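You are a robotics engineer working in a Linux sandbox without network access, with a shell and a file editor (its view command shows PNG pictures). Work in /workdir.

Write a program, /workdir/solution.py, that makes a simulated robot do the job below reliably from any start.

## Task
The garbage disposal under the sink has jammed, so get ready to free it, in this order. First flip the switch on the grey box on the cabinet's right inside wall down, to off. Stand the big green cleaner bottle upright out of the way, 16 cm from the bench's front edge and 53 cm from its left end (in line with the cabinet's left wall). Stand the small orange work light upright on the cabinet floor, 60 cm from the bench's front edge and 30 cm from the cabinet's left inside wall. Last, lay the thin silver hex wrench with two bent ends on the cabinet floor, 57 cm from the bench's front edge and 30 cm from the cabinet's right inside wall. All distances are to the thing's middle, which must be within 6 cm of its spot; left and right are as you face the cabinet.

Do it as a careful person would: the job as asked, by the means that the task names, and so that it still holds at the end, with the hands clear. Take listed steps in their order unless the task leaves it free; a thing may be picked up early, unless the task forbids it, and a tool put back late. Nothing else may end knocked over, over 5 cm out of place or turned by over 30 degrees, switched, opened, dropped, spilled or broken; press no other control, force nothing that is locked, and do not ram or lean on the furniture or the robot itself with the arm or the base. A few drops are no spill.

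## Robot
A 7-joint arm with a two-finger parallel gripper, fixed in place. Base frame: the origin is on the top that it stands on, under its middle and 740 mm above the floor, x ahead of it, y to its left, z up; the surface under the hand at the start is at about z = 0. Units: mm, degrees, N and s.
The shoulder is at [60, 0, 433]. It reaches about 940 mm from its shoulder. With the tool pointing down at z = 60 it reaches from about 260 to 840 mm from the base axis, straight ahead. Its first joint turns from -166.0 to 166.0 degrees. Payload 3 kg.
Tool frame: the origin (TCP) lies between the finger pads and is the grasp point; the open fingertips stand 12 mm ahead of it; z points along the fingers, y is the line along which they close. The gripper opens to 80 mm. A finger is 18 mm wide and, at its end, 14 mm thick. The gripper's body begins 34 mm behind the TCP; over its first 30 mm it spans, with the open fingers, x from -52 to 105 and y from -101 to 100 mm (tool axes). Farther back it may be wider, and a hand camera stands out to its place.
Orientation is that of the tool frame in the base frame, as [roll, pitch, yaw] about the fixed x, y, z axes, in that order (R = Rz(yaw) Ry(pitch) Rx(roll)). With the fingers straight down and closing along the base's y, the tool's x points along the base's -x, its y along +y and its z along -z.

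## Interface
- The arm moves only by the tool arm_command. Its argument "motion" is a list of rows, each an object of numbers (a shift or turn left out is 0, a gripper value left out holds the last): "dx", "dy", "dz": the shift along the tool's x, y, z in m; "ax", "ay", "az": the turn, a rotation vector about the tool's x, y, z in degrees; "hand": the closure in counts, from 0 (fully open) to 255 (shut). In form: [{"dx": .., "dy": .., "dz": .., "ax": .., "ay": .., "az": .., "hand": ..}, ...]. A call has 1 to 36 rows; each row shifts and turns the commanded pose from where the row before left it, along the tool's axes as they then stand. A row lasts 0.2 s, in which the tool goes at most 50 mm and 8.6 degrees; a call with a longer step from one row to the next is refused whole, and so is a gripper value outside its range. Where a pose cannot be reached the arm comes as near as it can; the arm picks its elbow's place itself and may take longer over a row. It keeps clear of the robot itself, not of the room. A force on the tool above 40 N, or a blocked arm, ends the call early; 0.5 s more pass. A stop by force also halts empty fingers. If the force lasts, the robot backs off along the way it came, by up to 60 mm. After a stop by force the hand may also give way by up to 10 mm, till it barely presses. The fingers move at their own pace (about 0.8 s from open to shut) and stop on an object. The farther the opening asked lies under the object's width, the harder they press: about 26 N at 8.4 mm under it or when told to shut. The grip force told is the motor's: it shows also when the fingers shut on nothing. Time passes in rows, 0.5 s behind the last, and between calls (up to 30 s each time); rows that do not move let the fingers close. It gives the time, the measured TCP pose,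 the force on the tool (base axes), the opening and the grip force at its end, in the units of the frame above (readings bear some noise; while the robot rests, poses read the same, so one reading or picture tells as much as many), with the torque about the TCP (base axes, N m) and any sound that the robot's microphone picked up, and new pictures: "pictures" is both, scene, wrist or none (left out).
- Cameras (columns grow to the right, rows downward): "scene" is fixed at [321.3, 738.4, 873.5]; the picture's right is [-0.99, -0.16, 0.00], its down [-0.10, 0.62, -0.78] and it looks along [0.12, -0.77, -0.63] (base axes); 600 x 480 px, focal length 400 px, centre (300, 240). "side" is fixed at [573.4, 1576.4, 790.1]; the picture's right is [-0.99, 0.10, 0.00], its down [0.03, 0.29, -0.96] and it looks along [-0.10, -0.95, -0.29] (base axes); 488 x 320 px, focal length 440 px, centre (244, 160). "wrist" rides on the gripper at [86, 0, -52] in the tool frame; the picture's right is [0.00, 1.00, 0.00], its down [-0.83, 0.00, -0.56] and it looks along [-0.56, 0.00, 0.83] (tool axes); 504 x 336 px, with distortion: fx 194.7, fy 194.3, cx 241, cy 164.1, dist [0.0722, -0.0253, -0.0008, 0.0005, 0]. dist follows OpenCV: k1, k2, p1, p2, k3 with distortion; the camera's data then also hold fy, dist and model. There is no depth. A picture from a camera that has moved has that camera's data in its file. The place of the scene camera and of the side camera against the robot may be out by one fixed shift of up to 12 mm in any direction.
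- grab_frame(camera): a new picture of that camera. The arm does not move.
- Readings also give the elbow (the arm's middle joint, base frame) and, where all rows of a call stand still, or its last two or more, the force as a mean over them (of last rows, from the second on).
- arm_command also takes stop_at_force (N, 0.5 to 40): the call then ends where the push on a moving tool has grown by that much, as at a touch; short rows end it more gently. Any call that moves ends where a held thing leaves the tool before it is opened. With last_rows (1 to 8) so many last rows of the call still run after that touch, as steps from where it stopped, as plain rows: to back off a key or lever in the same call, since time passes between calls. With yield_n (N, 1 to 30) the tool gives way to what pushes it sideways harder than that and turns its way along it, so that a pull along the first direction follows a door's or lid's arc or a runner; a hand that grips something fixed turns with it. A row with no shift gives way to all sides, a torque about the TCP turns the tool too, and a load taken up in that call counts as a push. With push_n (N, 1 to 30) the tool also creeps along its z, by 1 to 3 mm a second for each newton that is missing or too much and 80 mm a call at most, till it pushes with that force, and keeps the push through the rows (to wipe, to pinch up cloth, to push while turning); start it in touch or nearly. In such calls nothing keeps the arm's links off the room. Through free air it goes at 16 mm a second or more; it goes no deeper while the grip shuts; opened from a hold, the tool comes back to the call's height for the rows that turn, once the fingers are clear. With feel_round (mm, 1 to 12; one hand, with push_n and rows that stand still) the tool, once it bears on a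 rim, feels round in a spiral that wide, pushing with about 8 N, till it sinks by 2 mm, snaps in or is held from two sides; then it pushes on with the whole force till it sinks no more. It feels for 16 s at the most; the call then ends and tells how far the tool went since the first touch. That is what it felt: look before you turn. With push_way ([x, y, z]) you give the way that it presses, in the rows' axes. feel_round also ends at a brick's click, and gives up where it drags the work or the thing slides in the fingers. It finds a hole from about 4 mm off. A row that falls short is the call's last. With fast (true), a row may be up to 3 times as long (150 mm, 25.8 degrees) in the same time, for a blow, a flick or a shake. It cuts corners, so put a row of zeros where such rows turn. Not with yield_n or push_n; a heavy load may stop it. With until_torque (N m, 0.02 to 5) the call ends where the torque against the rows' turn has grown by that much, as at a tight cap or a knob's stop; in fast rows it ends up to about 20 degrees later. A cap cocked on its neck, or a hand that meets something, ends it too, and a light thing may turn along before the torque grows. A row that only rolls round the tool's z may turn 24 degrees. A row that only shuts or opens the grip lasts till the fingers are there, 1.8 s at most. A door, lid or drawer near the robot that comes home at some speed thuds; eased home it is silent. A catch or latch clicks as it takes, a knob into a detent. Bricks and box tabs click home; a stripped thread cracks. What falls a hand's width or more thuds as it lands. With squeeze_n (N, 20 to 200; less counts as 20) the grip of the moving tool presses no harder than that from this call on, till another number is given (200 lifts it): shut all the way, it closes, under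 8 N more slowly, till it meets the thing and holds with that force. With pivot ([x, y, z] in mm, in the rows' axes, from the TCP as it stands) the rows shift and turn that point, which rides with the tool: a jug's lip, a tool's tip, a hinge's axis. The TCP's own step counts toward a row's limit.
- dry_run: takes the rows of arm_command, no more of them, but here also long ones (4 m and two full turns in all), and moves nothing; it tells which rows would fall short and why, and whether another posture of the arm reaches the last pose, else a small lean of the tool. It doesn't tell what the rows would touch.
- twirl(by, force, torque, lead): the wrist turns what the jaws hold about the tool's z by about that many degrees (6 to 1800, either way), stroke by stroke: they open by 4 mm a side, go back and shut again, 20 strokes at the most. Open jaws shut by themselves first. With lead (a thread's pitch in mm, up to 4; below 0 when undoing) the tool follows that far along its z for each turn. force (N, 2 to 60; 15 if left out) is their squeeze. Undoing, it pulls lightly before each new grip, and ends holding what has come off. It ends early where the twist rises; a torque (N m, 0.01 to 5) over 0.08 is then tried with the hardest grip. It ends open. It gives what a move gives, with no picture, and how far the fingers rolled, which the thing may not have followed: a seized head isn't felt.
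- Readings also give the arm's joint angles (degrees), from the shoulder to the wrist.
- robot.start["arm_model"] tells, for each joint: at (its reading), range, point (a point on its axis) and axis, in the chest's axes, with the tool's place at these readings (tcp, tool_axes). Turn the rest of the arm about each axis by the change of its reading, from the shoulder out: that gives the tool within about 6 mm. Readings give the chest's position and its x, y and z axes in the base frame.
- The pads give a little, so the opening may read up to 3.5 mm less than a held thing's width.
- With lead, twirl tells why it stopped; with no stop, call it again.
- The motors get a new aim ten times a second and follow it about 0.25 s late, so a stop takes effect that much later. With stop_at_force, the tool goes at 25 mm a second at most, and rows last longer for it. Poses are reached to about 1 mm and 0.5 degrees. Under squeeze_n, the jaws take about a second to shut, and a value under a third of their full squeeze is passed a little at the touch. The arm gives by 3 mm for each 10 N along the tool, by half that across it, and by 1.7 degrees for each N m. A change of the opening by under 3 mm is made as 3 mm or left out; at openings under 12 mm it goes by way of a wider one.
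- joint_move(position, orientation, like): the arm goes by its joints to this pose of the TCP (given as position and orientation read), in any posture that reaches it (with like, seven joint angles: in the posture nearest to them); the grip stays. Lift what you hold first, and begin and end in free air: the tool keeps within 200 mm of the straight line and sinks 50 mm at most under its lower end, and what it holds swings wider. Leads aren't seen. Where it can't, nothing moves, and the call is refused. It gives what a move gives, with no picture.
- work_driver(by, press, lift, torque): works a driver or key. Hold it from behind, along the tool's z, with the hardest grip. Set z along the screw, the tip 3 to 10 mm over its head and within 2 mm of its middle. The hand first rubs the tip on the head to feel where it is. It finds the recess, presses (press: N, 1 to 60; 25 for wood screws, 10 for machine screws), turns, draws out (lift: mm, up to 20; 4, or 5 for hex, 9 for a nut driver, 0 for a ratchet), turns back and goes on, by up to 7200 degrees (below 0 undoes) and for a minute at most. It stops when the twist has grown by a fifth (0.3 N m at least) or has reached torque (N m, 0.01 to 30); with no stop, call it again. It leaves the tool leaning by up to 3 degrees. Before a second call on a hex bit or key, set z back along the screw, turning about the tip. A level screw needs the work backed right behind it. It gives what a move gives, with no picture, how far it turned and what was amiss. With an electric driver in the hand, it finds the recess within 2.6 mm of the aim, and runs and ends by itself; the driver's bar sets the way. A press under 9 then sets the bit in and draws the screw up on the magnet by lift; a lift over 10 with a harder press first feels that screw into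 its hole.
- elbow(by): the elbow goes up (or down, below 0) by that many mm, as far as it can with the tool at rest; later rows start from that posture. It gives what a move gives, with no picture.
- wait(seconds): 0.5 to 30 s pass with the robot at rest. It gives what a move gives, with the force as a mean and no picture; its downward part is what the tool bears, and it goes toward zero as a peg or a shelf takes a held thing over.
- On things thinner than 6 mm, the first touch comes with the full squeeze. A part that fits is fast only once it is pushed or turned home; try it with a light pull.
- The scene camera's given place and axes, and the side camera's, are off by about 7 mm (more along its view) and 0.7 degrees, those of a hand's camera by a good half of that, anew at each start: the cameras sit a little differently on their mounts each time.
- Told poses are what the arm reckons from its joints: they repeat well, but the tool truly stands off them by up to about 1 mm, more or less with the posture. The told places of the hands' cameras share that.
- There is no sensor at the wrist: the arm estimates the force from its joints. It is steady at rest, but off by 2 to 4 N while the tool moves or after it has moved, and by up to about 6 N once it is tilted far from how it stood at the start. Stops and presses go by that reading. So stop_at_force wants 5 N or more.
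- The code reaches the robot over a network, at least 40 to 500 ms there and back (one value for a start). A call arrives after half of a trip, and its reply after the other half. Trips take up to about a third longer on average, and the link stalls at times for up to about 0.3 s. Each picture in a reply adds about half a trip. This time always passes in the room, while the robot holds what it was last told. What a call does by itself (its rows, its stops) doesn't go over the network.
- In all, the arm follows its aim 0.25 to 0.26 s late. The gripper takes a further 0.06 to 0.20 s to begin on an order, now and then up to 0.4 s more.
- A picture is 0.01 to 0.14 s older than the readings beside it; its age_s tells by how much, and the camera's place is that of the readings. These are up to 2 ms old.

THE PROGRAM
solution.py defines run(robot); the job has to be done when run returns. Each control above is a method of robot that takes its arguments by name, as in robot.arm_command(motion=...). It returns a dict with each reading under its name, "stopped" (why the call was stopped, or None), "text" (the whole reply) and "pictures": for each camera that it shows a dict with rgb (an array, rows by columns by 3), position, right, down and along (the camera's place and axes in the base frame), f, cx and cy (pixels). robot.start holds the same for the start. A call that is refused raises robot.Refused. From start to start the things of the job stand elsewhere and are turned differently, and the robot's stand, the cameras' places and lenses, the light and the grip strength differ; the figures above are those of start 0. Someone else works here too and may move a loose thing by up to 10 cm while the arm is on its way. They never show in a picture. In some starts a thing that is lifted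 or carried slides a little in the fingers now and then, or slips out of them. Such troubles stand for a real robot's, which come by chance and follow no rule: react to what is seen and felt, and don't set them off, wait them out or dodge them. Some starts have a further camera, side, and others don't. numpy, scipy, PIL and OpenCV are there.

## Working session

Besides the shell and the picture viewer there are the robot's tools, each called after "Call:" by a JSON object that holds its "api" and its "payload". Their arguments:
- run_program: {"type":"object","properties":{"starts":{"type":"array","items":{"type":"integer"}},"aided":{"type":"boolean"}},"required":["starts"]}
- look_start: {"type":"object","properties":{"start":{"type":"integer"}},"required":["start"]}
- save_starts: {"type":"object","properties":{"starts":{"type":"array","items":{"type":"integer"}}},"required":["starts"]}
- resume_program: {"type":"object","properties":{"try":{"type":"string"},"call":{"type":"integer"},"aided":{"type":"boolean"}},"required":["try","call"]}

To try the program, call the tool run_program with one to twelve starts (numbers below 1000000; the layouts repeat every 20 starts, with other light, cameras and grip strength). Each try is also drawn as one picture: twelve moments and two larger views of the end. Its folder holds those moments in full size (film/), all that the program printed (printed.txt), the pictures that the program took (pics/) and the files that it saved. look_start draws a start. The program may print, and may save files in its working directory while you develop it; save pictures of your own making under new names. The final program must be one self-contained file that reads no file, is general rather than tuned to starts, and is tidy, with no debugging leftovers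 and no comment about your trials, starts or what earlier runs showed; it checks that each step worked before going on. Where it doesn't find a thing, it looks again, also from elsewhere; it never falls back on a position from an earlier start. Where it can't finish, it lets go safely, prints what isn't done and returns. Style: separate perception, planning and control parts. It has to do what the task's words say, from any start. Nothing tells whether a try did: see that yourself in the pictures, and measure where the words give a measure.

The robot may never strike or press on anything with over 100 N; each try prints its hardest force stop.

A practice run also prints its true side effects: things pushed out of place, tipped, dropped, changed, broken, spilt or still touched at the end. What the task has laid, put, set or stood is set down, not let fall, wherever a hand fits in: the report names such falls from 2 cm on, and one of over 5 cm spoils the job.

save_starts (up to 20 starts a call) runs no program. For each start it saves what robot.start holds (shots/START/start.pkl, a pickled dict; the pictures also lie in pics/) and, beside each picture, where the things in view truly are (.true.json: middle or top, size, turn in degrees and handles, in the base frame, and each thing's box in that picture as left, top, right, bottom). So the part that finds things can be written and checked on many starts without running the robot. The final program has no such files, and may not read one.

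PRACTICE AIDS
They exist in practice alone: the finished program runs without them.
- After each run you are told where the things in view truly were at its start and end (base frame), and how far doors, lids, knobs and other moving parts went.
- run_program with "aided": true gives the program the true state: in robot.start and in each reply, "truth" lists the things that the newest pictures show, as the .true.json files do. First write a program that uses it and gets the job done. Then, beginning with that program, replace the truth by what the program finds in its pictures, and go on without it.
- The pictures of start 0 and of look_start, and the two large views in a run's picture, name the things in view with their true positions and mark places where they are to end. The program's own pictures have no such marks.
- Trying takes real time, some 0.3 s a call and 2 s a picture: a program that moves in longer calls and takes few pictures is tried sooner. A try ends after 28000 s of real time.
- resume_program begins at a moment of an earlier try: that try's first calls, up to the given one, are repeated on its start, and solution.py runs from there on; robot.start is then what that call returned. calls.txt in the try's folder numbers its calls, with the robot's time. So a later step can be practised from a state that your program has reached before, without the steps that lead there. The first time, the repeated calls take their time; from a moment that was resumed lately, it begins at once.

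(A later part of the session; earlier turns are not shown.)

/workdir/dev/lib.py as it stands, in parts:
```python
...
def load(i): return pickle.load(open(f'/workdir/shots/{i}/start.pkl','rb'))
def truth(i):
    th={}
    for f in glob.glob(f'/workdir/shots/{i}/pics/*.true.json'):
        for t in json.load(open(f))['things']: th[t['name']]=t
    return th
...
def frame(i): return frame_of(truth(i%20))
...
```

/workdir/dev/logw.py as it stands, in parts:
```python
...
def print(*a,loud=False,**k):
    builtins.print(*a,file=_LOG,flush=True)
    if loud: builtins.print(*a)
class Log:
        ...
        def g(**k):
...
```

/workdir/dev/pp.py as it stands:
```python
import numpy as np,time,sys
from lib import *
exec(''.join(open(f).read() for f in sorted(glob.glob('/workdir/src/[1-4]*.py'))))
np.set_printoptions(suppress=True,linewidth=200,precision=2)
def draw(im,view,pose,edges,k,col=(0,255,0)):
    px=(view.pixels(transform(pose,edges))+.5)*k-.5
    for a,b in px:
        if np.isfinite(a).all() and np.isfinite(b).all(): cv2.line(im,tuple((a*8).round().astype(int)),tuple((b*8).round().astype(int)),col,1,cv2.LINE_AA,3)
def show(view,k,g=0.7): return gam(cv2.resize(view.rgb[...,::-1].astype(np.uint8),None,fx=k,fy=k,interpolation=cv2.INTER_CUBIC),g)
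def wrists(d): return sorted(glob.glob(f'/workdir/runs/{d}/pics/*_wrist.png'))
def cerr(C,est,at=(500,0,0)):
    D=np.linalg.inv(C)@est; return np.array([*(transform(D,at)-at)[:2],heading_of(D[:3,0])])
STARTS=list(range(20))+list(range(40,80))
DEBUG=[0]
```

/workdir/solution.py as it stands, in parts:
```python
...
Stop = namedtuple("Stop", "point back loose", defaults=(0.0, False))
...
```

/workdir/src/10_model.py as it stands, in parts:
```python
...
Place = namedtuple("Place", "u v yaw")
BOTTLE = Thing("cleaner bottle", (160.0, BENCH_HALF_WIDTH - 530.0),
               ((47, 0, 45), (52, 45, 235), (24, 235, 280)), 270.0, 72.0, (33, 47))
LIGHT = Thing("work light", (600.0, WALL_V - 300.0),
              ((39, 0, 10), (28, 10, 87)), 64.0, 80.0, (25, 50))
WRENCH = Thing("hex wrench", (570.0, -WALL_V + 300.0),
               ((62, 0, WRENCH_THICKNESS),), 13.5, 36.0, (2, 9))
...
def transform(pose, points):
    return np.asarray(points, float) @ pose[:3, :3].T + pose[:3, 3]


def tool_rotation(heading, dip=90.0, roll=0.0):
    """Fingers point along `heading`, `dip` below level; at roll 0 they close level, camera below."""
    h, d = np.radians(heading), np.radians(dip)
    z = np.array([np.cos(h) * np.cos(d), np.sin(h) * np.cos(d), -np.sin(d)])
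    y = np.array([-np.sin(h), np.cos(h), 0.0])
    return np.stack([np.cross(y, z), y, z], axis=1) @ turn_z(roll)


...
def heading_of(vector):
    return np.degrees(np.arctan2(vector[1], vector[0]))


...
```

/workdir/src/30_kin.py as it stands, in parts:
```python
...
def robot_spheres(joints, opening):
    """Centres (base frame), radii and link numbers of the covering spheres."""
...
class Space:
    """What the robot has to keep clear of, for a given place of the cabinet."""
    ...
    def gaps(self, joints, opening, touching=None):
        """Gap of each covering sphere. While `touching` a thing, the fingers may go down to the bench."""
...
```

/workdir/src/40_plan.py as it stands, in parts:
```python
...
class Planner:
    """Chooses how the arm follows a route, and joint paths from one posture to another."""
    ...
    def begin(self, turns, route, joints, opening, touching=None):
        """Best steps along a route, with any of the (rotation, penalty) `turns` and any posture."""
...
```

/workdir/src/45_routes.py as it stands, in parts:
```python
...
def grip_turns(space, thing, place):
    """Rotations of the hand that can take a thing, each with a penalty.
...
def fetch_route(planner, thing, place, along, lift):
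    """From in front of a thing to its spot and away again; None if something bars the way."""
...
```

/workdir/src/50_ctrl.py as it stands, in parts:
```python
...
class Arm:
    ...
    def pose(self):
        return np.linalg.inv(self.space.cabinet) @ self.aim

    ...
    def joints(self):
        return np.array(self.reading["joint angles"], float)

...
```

View /workdir/runs/007_start24/film.png

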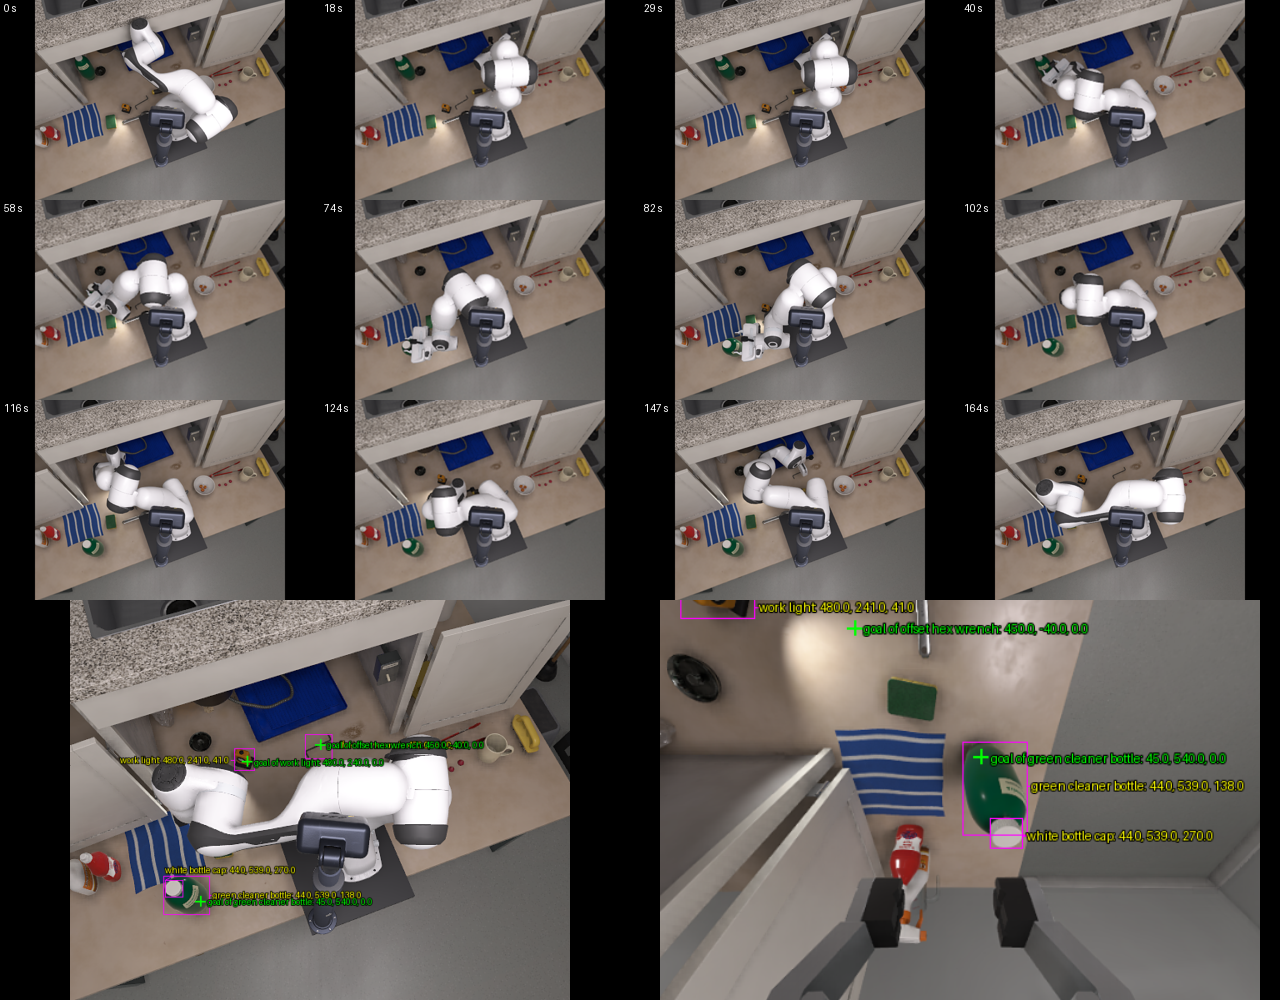

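```bash
cd /workdir; grep -l -E "MOVED|LOST" runs/*/log.txt; for f in $(grep -l -E "MOVED" runs/*/log.txt); do echo $f; grep -B22 -A3 MOVED $f | cut -c1-200; done; for f in $(grep -l -E "LOST" runs/*/log.txt); do echo $f; grep -B6 -A6 LOST $f | cut -c1-330; done
```

```text
runs/007_start25/log.txt
runs/007_start29/log.txt
runs/007_start36/log.txt
runs/007_start36/log.txt
48 arm_c t 66.5 [350.1, 399.6, 310.4] q [115, 12, -28, 147, -125, 70, -15] F [6.6, -0.5, -5.3] w 42.1 38.4  
49 joint t 67.9 [330.2, 410.0, 310.1] q [104, 12, -14, 146, -122, 73, -17] F [7.7, 0.1, -5.7] w 42.1 38.1  [ 107.   13.  -17.  146. -122.   72.  -17.]
50 arm_c t 69.2 [309.7, 419.9, 310.1] q [104, 12, -14, 146, -128, 72, -16] F [7.2, -0.5, -6.4] w 42.1 38.2  
51 joint t 70.4 [289.9, 430.2, 310.5] q [105, 12, -13, 146, -133, 71, -14] F [7.4, 0.4, -6.7] w 42.1 38.0  [  99.   11.   -8.  147. -133.   71.  -15.]
52 arm_c t 71.5 [270.1, 439.2, 310.3] q [104, 11, -12, 147, -139, 69, -13] F [7.2, 0.7, -6.8] w 42.1 37.5  
      53 green cleaner bottle [268. 441. 178.] 167 1 None rel [  -2.    1. -132.]
54 arm_c t 74.3 [203.5, 440.0, 310.6] q [106, 9, -9, 149, -146, 69, -11] F [6.0, 0.7, -8.3] w 42.1 38.0  
55 joint t 75.7 [182.7, 439.8, 309.7] q [93, 10, 8, 149, -144, 71, -14] F [7.6, 1.1, -6.5] w 42.1 38.2  [  95.   10.    5.  149. -144.   71.  -13.]
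56 arm_c t 77.0 [159.8, 440.1, 310.5] q [93, 9, 8, 150, -149, 71, -12] F [7.5, 1.3, -7.7] w 42.1 38.0  
      57 green cleaner bottle [157. 441. 179.] -175 1 None rel [  -3.    1. -131.]
58 arm_c t 78.6 [159.9, 440.2, 280.3] q [93, 15, 8, 149, -150, 75, -10] F [7.1, 2.1, -7.0] w 42.1 37.9  
      59 green cleaner bottle [157. 442. 149.] -175 1 None rel [  -3.    2. -131.]
60 arm_c t 80.8 [160.2, 440.5, 270.5] q [93, 17, 8, 148, -150, 76, -10] F [7.1, 0.9, -3.2] w 42.1 38.3 ["stopped in row 3: the force on the tool changed by as much as was asked; the commanded pose now
61 arm_c t 82.2 [160.7, 439.9, 270.2] q [93, 16, 8, 148, -150, 76, -10] F [7.3, 1.1, 0.9] w 72.2 0.0  
62 arm_c t 85.0 [138.7, 372.7, 332.6] q [94, -3, 13, 161, -142, 70, -12] F [6.7, 0.2, 0.3] w 72.2 0.1  
      63 green cleaner bottle [155. 443. 138.] -175 0 None rel [  17.   70. -194.]
64 arm_c t 86.4 [138.8, 372.9, 332.5] q [94, -3, 13, 161, -142, 70, -12] F [6.6, 0.1, 0.4] w 72.2 0.0  
66 arm_c t 88.0 [138.8, 372.9, 332.5] q [94, -3, 13, 161, -142, 70, -12] F [6.6, 0.1, 0.4] w 80.0 0.0  
work light lift 40 [[540.0, 200.0], [600.0, 140.0]] (23, np.int64(0), np.float64(34.0)) 1.0
path 3 0.1
68 joint t 91.6 [307.0, 328.6, 297.9] q [84, -2, 7, 159, -119, 64, -14] F [6.2, 0.7, 1.7] w 80.0 0.0  [  92.   -1.   -2.  159. -119.   64.  -15.]
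      73 work light [500. 181.  41.] -139 0 None rel [  56.  -72. -123.]
MOVED at 100 work light 73
74 arm_c t 101.4 [444.1, 253.5, 164.0] q [103, 23, -43, 145, 42, 23, -17] F [-0.1, 0.1, -0.8] w 80.0 0.0  
work light lift 40 [[580.0, 140.0], [600.0, 140.0]] (19, np.int64(0), np.float64(49.0)) 0.7
path 2 0.0
runs/007_start25/log.txt
32 arm_c t 49.7 [678.7, 329.6, 272.0] q [-116, -62, 114, 127, -157, 49, 43] F [1.3, 1.8, -0.1] w 72.3 0.1  
34 arm_c t 51.9 [722.5, 355.0, 269.8] q [-124, -65, 116, 116, -158, 45, 43] F [1.2, 1.8, -0.1] w 72.3 0.1  
35 arm_c t 54.1 [722.0, 354.8, 270.2] q [-124, -65, 116, 116, -158, 45, 43] F [1.4, 0.5, 0.1] w 41.9 30.0  
37 arm_c t 56.4 [690.9, 340.1, 305.5] q [-116, -60, 111, 125, -161, 46, 43] F [1.2, 1.7, -1.6] w 0.0 24.8 ['stopped in row 6: the held thing left the tool; the commanded pose is now the measured one'] 
      38 green cleaner bottle [712. 355. 138.] 142 0 None rel [  21.   15. -168.]
      38 steel sink stopper [731. 270.  11.] -92 0 None rel [  40.  -70. -294.]
LOST cleaner bottle 38
39 arm_c t 58.6 [690.8, 340.2, 305.2] q [-116, -60, 111, 124, -161, 45, 43] F [1.0, 2.3, -0.3] w 79.7 0.2  
41 arm_c t 60.6 [629.6, 304.6, 307.9] q [-105, -56, 108, 138, -159, 49, 42] F [2.0, 2.2, -1.8] w 79.7 0.0  
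43 arm_c t 62.4 [630.1, 304.7, 307.8] q [-105, -56, 108, 138, -159, 49, 42] F [2.0, 2.2, -1.6] w 71.7 0.1  
cleaner bottle lift 40 [[580.0, 320.0], [540.0, 320.0], [460.0, 360.0], [390.0, 380.0], [270.0, 440.0], [160.0, 440.0]] (42, np.int64(4), np.float64(18.0)) 1.7
path 2 0.0
47 arm_c t 68.0 [668.5, 330.4, 271.7] q [-115, -61, 114, 128, -156, 49, 42] F [-0.5, 3.6, 0.2] w 71.7 0.0  
runs/007_start29/log.txt
cleaner bottle lift 40 [[570.0, 310.0], [490.0, 310.0], [230.0, 440.0], [160.0, 440.0]] (42, np.int64(5), np.float64(16.0)) 1.5
path 3 0.1
31 arm_c t 38.8 [678.3, 329.8, 271.6] q [89, 41, -41, 118, -152, 51, 10] F [-0.4, 1.2, 1.1] w 71.7 0.1  
33 arm_c t 40.5 [722.0, 354.9, 269.9] q [84, 47, -40, 106, -153, 46, 11] F [-0.7, 0.4, 0.7] w 71.7 0.1  
34 arm_c t 42.3 [722.3, 354.5, 269.8] q [83, 47, -40, 107, -153, 46, 12] F [-0.5, 0.2, 0.6] w 42.2 27.9  
36 arm_c t 43.9 [705.6, 347.0, 301.3] q [86, 41, -42, 112, -153, 46, 9] F [3.0, 0.0, -0.2] w 0.0 21.0 ['stopped in row 4: the held thing left the tool; the commanded pose is now the measured one'] 
LOST cleaner bottle 37
38 arm_c t 45.6 [705.6, 347.2, 301.4] q [86, 41, -42, 112, -153, 46, 9] F [3.1, -0.3, -0.2] w 80.0 0.1  
40 arm_c t 47.1 [644.9, 312.2, 303.7] q [93, 32, -44, 126, -152, 53, 6] F [2.1, 1.4, -0.7] w 80.0 0.0  
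42 arm_c t 48.4 [644.9, 312.3, 303.7] q [93, 32, -44, 126, -152, 53, 6] F [2.1, 1.0, -0.7] w 72.0 0.2  
cleaner bottle lift 40 [[570.0, 310.0], [490.0, 310.0], [230.0, 440.0], [160.0, 440.0]] (42, np.int64(4), np.float64(15.0)) 1.0
path 2 0.0
46 arm_c t 52.4 [677.8, 327.6, 271.8] q [89, 41, -42, 118, -152, 51, 10] F [-0.1, 0.3, -0.1] w 72.0 0.0  
runs/007_start36/log.txt
path 2 0.0
78 arm_c t 105.9 [500.2, 180.9, 114.2] q [91, 33, -38, 142, 63, 22, -46] F [0.3, -0.2, 0.0] w 80.0 0.1  
80 arm_c t 107.9 [499.9, 180.2, 63.8] q [84, 41, -30, 137, 74, 20, -54] F [0.4, 0.3, -0.6] w 80.0 0.0  
81 arm_c t 109.5 [499.6, 180.9, 63.6] q [84, 41, -30, 137, 74, 20, -54] F [-0.4, 1.0, -0.1] w 30.0 37.9  
83 arm_c t 112.3 [551.2, 154.4, 103.8] q [83, 38, -38, 138, 64, 25, -52] F [-0.7, -0.1, -1.4] w 0.0 27.6 ['stopped in row 10: the held thing left the tool; the commanded pose is now the measured one'] 
      84 work light [525. 172.  41.] -138 0 None rel [-26.  18. -63.]
LOST work light 84
85 arm_c t 114.5 [551.0, 154.5, 103.9] q [83, 38, -38, 138, 64, 25, -52] F [-0.6, 0.0, -1.5] w 80.0 0.0  
87 arm_c t 116.5 [550.9, 154.1, 173.3] q [95, 27, -53, 143, 50, 29, -42] F [0.3, 1.1, -2.5] w 80.0 0.0  
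89 arm_c t 117.9 [551.1, 154.3, 174.0] q [95, 27, -53, 143, 49, 29, -42] F [0.1, 0.4, -1.7] w 80.0 0.0  
work light lift 40 [[580.0, 140.0], [600.0, 140.0]] (18, np.int64(0), np.float64(41.0)) 0.7
path 2 0.0
93 arm_c t 122.0 [525.3, 171.9, 114.4] q [84, 33, -36, 141, 59, 22, -46] F [-1.0, 0.5, -1.3] w 80.0 0.1  
```

```bash
cd /workdir/dev; cat > t11.py <<'E'
from pp import *
def places(i):
    C=frame(i); t=truth(i); Ci=np.linalg.inv(C); y0=heading_of(C[:3,0]); out={}
    for n,x in(('green cleaner bottle',BOTTLE),('work light',LIGHT),('offset hex wrench',WRENCH)):
        c=transform(Ci,t[n]['centre']); out[x]=Place(c[0],c[1],0 if x is BOTTLE else t[n]['yaw']-y0)
    return C,out
if __name__=='__main__':
  for i in range(int(sys.argv[1]),20,2):
    C,P=places(i); sp=Space(C); sp.places=P; pl=Planner(sp)
    q=pl.begin([(tool_rotation(0),0)],[Stop('v',(330,0,500))],np.array(load(i)['joint angles']),80)[0].joints
    p=P[BOTTLE]; t=time.time(); turns=grip_turns(sp,BOTTLE,p)
    r=fetch_route(pl,BOTTLE,p,0,40); st=pl.begin(turns,r,q,72,BOTTLE)
    G=sp.gaps([x.joints for x in st],72,BOTTLE); links=np.append(robot_spheres(q,72)[2],[10,11])
    print(i,[round(heading_of(t[0][:,2])) for t in turns],round(heading_of(st[0].pose[:3,2])),[np.round(s.point[:2]).astype(int).tolist() for s in r[4:-3]])
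    print('    ',' '.join(f'{s.phase[0]}{g.min():.0f}/{links[g.argmin()]}' for s,g in zip(st,G) if g.min()<35))
E
export OMP_NUM_THREADS=1; python t11.py 0 > o1.txt & python t11.py 1 > o2.txt; wait; cat o1.txt o2.txt
```

```text
0 [25, 28, 31, 34, 37] 28 [[700, 340], [640, 310], [510, 310], [250, 440], [160, 440]]
     g26/7 g14/7 c14/7 c14/7 c21/7 c24/7
2 [25, 28, 31, 34, 37] 28 [[720, 350], [700, 330], [560, 260], [530, 230], [470, 200], [400, 200], [340, 230], [320, 250], [290, 310], [160, 440]]
     g26/7 g14/7 c15/7 c15/7 c16/7 c21/7 c27/7
4 [25, 28, 31, 34, 37] 25 [[650, 310], [490, 310], [230, 440], [160, 440]]
     h35/7 n32/7 g22/7 g11/7 c11/7 c11/7 c22/7 c33/7 c35/7 l35/2 l34/2 l35/2 l28/5
6 [24, 27, 30, 33, 36] 24 [[700, 330], [620, 290], [540, 210], [480, 180], [410, 180], [350, 210], [330, 230], [290, 310], [160, 440]]
     h33/7 n34/7 n31/7 g21/7 g10/7 c11/7 c11/7 c21/7 c27/7 c34/6
8 [25, 28, 31, 34, 37] 28 [[670, 320], [560, 320], [430, 370], [400, 370], [260, 440], [160, 440]]
     g26/7 g15/7 c15/7 c15/7 c18/7 c30/7 c32/7 c29/7 c28/7 c33/7
10 [25, 28, 31, 34, 37] 28 [[700, 330], [580, 270], [510, 200], [470, 180], [390, 180], [350, 200], [310, 240], [260, 340], [160, 440]]
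     g25/7 g15/7 c15/7 c6/4 c19/4 c22/4 c32/4 l32/2 l34/2
12 [24, 27, 30, 33, 36] 24 [[680, 320], [520, 160], [480, 140], [410, 140], [370, 160], [330, 200], [260, 340], [160, 440]]
     h33/7 n34/7 n31/7 g21/7 g10/7 c11/7 c11/7 c22/7 c24/6 c34/6
14 [24, 27, 30, 33, 36] 24 [[680, 320], [510, 150], [470, 130], [410, 130], [350, 160], [330, 180], [240, 360], [160, 440]]
     h33/7 n34/7 n31/7 g21/7 g10/7 c11/7 c11/7 c22/7 c24/6 c34/6
16 [25, 28, 31, 34, 37] 25 [[670, 320], [550, 320], [450, 370], [390, 380], [270, 440], [160, 440]]
     h35/7 n32/7 g22/7 g11/7 c11/7 c11/7 c23/7 c33/4 c34/7 c25/7 c25/7 c32/7 l28/5
18 [25, 28, 31, 34, 37] 25 [[700, 330], [580, 270], [530, 220], [470, 190], [410, 190], [370, 210], [320, 260], [300, 300], [160, 440]]
     h35/7 n32/7 g22/7 g11/7 c11/7 c11/7 c20/7 c28/7 l32/2 l32/2 l33/2 l28/5
1 [25, 28, 31, 34, 37] 28 [[650, 310], [510, 310], [250, 440], [160, 440]]
     g25/7 g15/7 c15/7 c6/4 c18/7 c29/7 l33/2
3 [25, 28, 31, 34, 37] 25 [[680, 320], [530, 160], [470, 130], [420, 130], [380, 150], [310, 220], [240, 360], [160, 440]]
     h35/7 n32/7 g22/7 g11/7 c11/7 c11/7 c23/4 c28/7 c34/2 l29/2
5 [24, 27, 30, 33, 36] 24 [[670, 320], [540, 320], [460, 360], [390, 380], [270, 440], [160, 440]]
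     h33/7 n34/7 n31/7 g21/7 g10/7 c11/7 c11/7 c22/7 c34/7 c34/6 c34/7 c26/7 c24/7 c27/7 l34/2
7 [25, 28, 31, 34, 37] 28 [[700, 330], [640, 300], [520, 180], [460, 150], [390, 150], [330, 180], [310, 200], [220, 380], [160, 440]]
     g26/7 g15/7 c15/7 c12/4 c19/7 c27/7
9 [25, 28, 31, 34, 37] 28 [[650, 310], [490, 310], [230, 440], [160, 440]]
     g25/7 g15/7 c15/7 c6/4 c18/7 c29/7 l34/2
11 [25, 28, 31, 34, 37] 28 [[650, 310], [490, 310], [230, 440], [160, 440]]
     g26/7 g15/7 c15/7 c15/7 c23/7 c29/7 l32/2
13 [24, 27, 30, 33, 36] 24 [[670, 320], [520, 320], [260, 440], [160, 440]]
     h33/7 n34/7 n31/7 g21/7 g10/7 c11/7 c11/7 c22/7 c34/7 c34/6 c33/7 c24/7 c24/7 c34/7
15 [25, 28, 31, 34, 37] 25 [[700, 330], [620, 290], [560, 230], [500, 200], [430, 200], [370, 230], [160, 440]]
     h35/7 n32/7 g22/7 g11/7 c11/7 c11/7 c20/7 c28/7 l31/2 l31/2 l33/2 l28/5
17 [24, 27, 30, 33, 36] 24 [[700, 330], [620, 290], [540, 210], [460, 170], [410, 170], [350, 200], [320, 230], [270, 330], [160, 440]]
     h33/7 n34/7 n31/7 g21/7 g10/7 c11/7 c11/7 c21/7 c27/7 c34/6
19 [24, 27, 30, 33, 36] 24 [[650, 310], [490, 310], [230, 440], [160, 440]]
     h33/7 n34/7 n31/7 g21/7 g10/7 c11/7 c11/7 c22/7 c33/7 c33/6 c34/7 l31/2 l32/2
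```

```bash
cd /workdir/dev; cat > t12.py <<'E'
from t11 import *
for i in (1,10):
    C,P=places(i); sp=Space(C); sp.places=P; pl=Planner(sp)
    q=pl.begin([(tool_rotation(0),0)],[Stop('v',(330,0,500))],np.array(load(i)['joint angles']),80)[0].joints
    p=P[BOTTLE]; turns=grip_turns(sp,BOTTLE,p)
    r=fetch_route(pl,BOTTLE,p,0,40); st=pl.begin(turns,r,q,72,BOTTLE)
    G=sp.gaps([x.joints for x in st],72,BOTTLE); cen,rad,links=robot_spheres([x.joints for x in st],72)
    print(sp.shoulder)
    for s,g,c in list(zip(st,G,cen))[3:14]:
        k=g.argmin(); print(s.phase,s.pose[:3,3].round(),round(heading_of(s.pose[:3,2])),s.joints.round(),s.swivel,g.min().round(),k,links[k],transform(np.linalg.inv(C),c[k]).round(),rad[k])
E
export OMP_NUM_THREADS=1; python t12.py
```

```text
[ 180. -150.]
grip [700. 343. 271.] 28 [  72.   38.  -25.  113. -152.   53.   -1.] False 25.0 43 7 [704. 242. 282.] 10.0
grip [722. 355. 270.] 28 [  70.   41.  -25.  107. -152.   50.   -1.] False 15.0 42 7 [641. 415. 282.] 10.0
carry [722. 355. 290.] 28 [  70.   38.  -26.  108. -153.   49.   -2.] False 15.0 42 7 [641. 415. 301.] 10.0
carry [722. 355. 310.] 28 [  71.   36.  -26.  109. -153.   47.   -3.] False 6.0 15 4 [461. 160. 539.] 50.0
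carry [704. 344. 310.] 22 [  73.   34.  -27.  112. -143.   50.   -9.] False 18.0 42 7 [629. 412. 322.] 10.0
carry [686. 332. 310.] 22 [  75.   31.  -27.  117. -143.   52.   -8.] False 29.0 42 7 [611. 401. 322.] 10.0
carry [668. 321. 310.] 22 [  76.   28.  -27.  121. -143.   54.   -8.] False 38.0 29 7 [564. 366. 313.] 21.0
carry [650. 310. 310.] 22 [  78.   26.  -27.  126. -143.   56.   -8.] False 42.0 28 7 [569. 364. 312.] 21.0
carry [627. 310. 310.] 28 [  79.   23.  -27.  130. -150.   58.   -5.] False 40.0 42 7 [545. 370. 322.] 10.0
carry [603. 310. 310.] 28 [  81.   21.  -26.  133. -148.   59.   -6.] False 39.0 42 7 [522. 370. 322.] 10.0
carry [580. 310. 310.] 28 [  83.   19.  -26.  136. -146.   61.   -8.] False 43.0 42 7 [499. 370. 322.] 10.0
[ 180. -150.]
grip [700. 343. 271.] 28 [  72.   38.  -25.  113. -152.   53.   -1.] False 25.0 43 7 [704. 242. 282.] 10.0
grip [722. 355. 270.] 28 [  70.   41.  -25.  107. -152.   50.   -1.] False 15.0 42 7 [641. 415. 282.] 10.0
carry [722. 355. 290.] 28 [  70.   38.  -26.  108. -153.   49.   -2.] False 15.0 42 7 [641. 415. 301.] 10.0
carry [722. 355. 310.] 28 [  71.   36.  -26.  109. -153.   47.   -3.] False 6.0 15 4 [461. 160. 539.] 50.0
carry [711. 342. 310.] 22 [  73.   34.  -27.  111. -144.   49.   -8.] False 19.0 15 4 [444. 158. 537.] 50.0
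carry [700. 330. 310.] 22 [  74.   32.  -27.  115. -144.   51.   -8.] False 22.0 15 4 [436. 148. 541.] 50.0
carry [680. 320. 310.] 22 [  75.   29.  -27.  120. -144.   53.   -8.] False 32.0 15 4 [422. 140. 545.] 50.0
carry [660. 310. 310.] 22 [  77.   27.  -27.  124. -144.   55.   -8.] False 43.0 15 4 [408. 131. 549.] 50.0
carry [640. 300. 310.] 22 [  79.   24.  -27.  129. -143.   58.   -8.] False 47.0 40 7 [565. 368. 302.] 10.0
carry [620. 290. 310.] 22 [  80.   21.  -27.  133. -143.   60.   -9.] False 51.0 42 7 [545. 358. 322.] 10.0
carry [600. 280. 310.] 22 [  82.   19.  -27.  137. -142.   62.   -9.] False 61.0 42 7 [525. 348. 322.] 10.0
```

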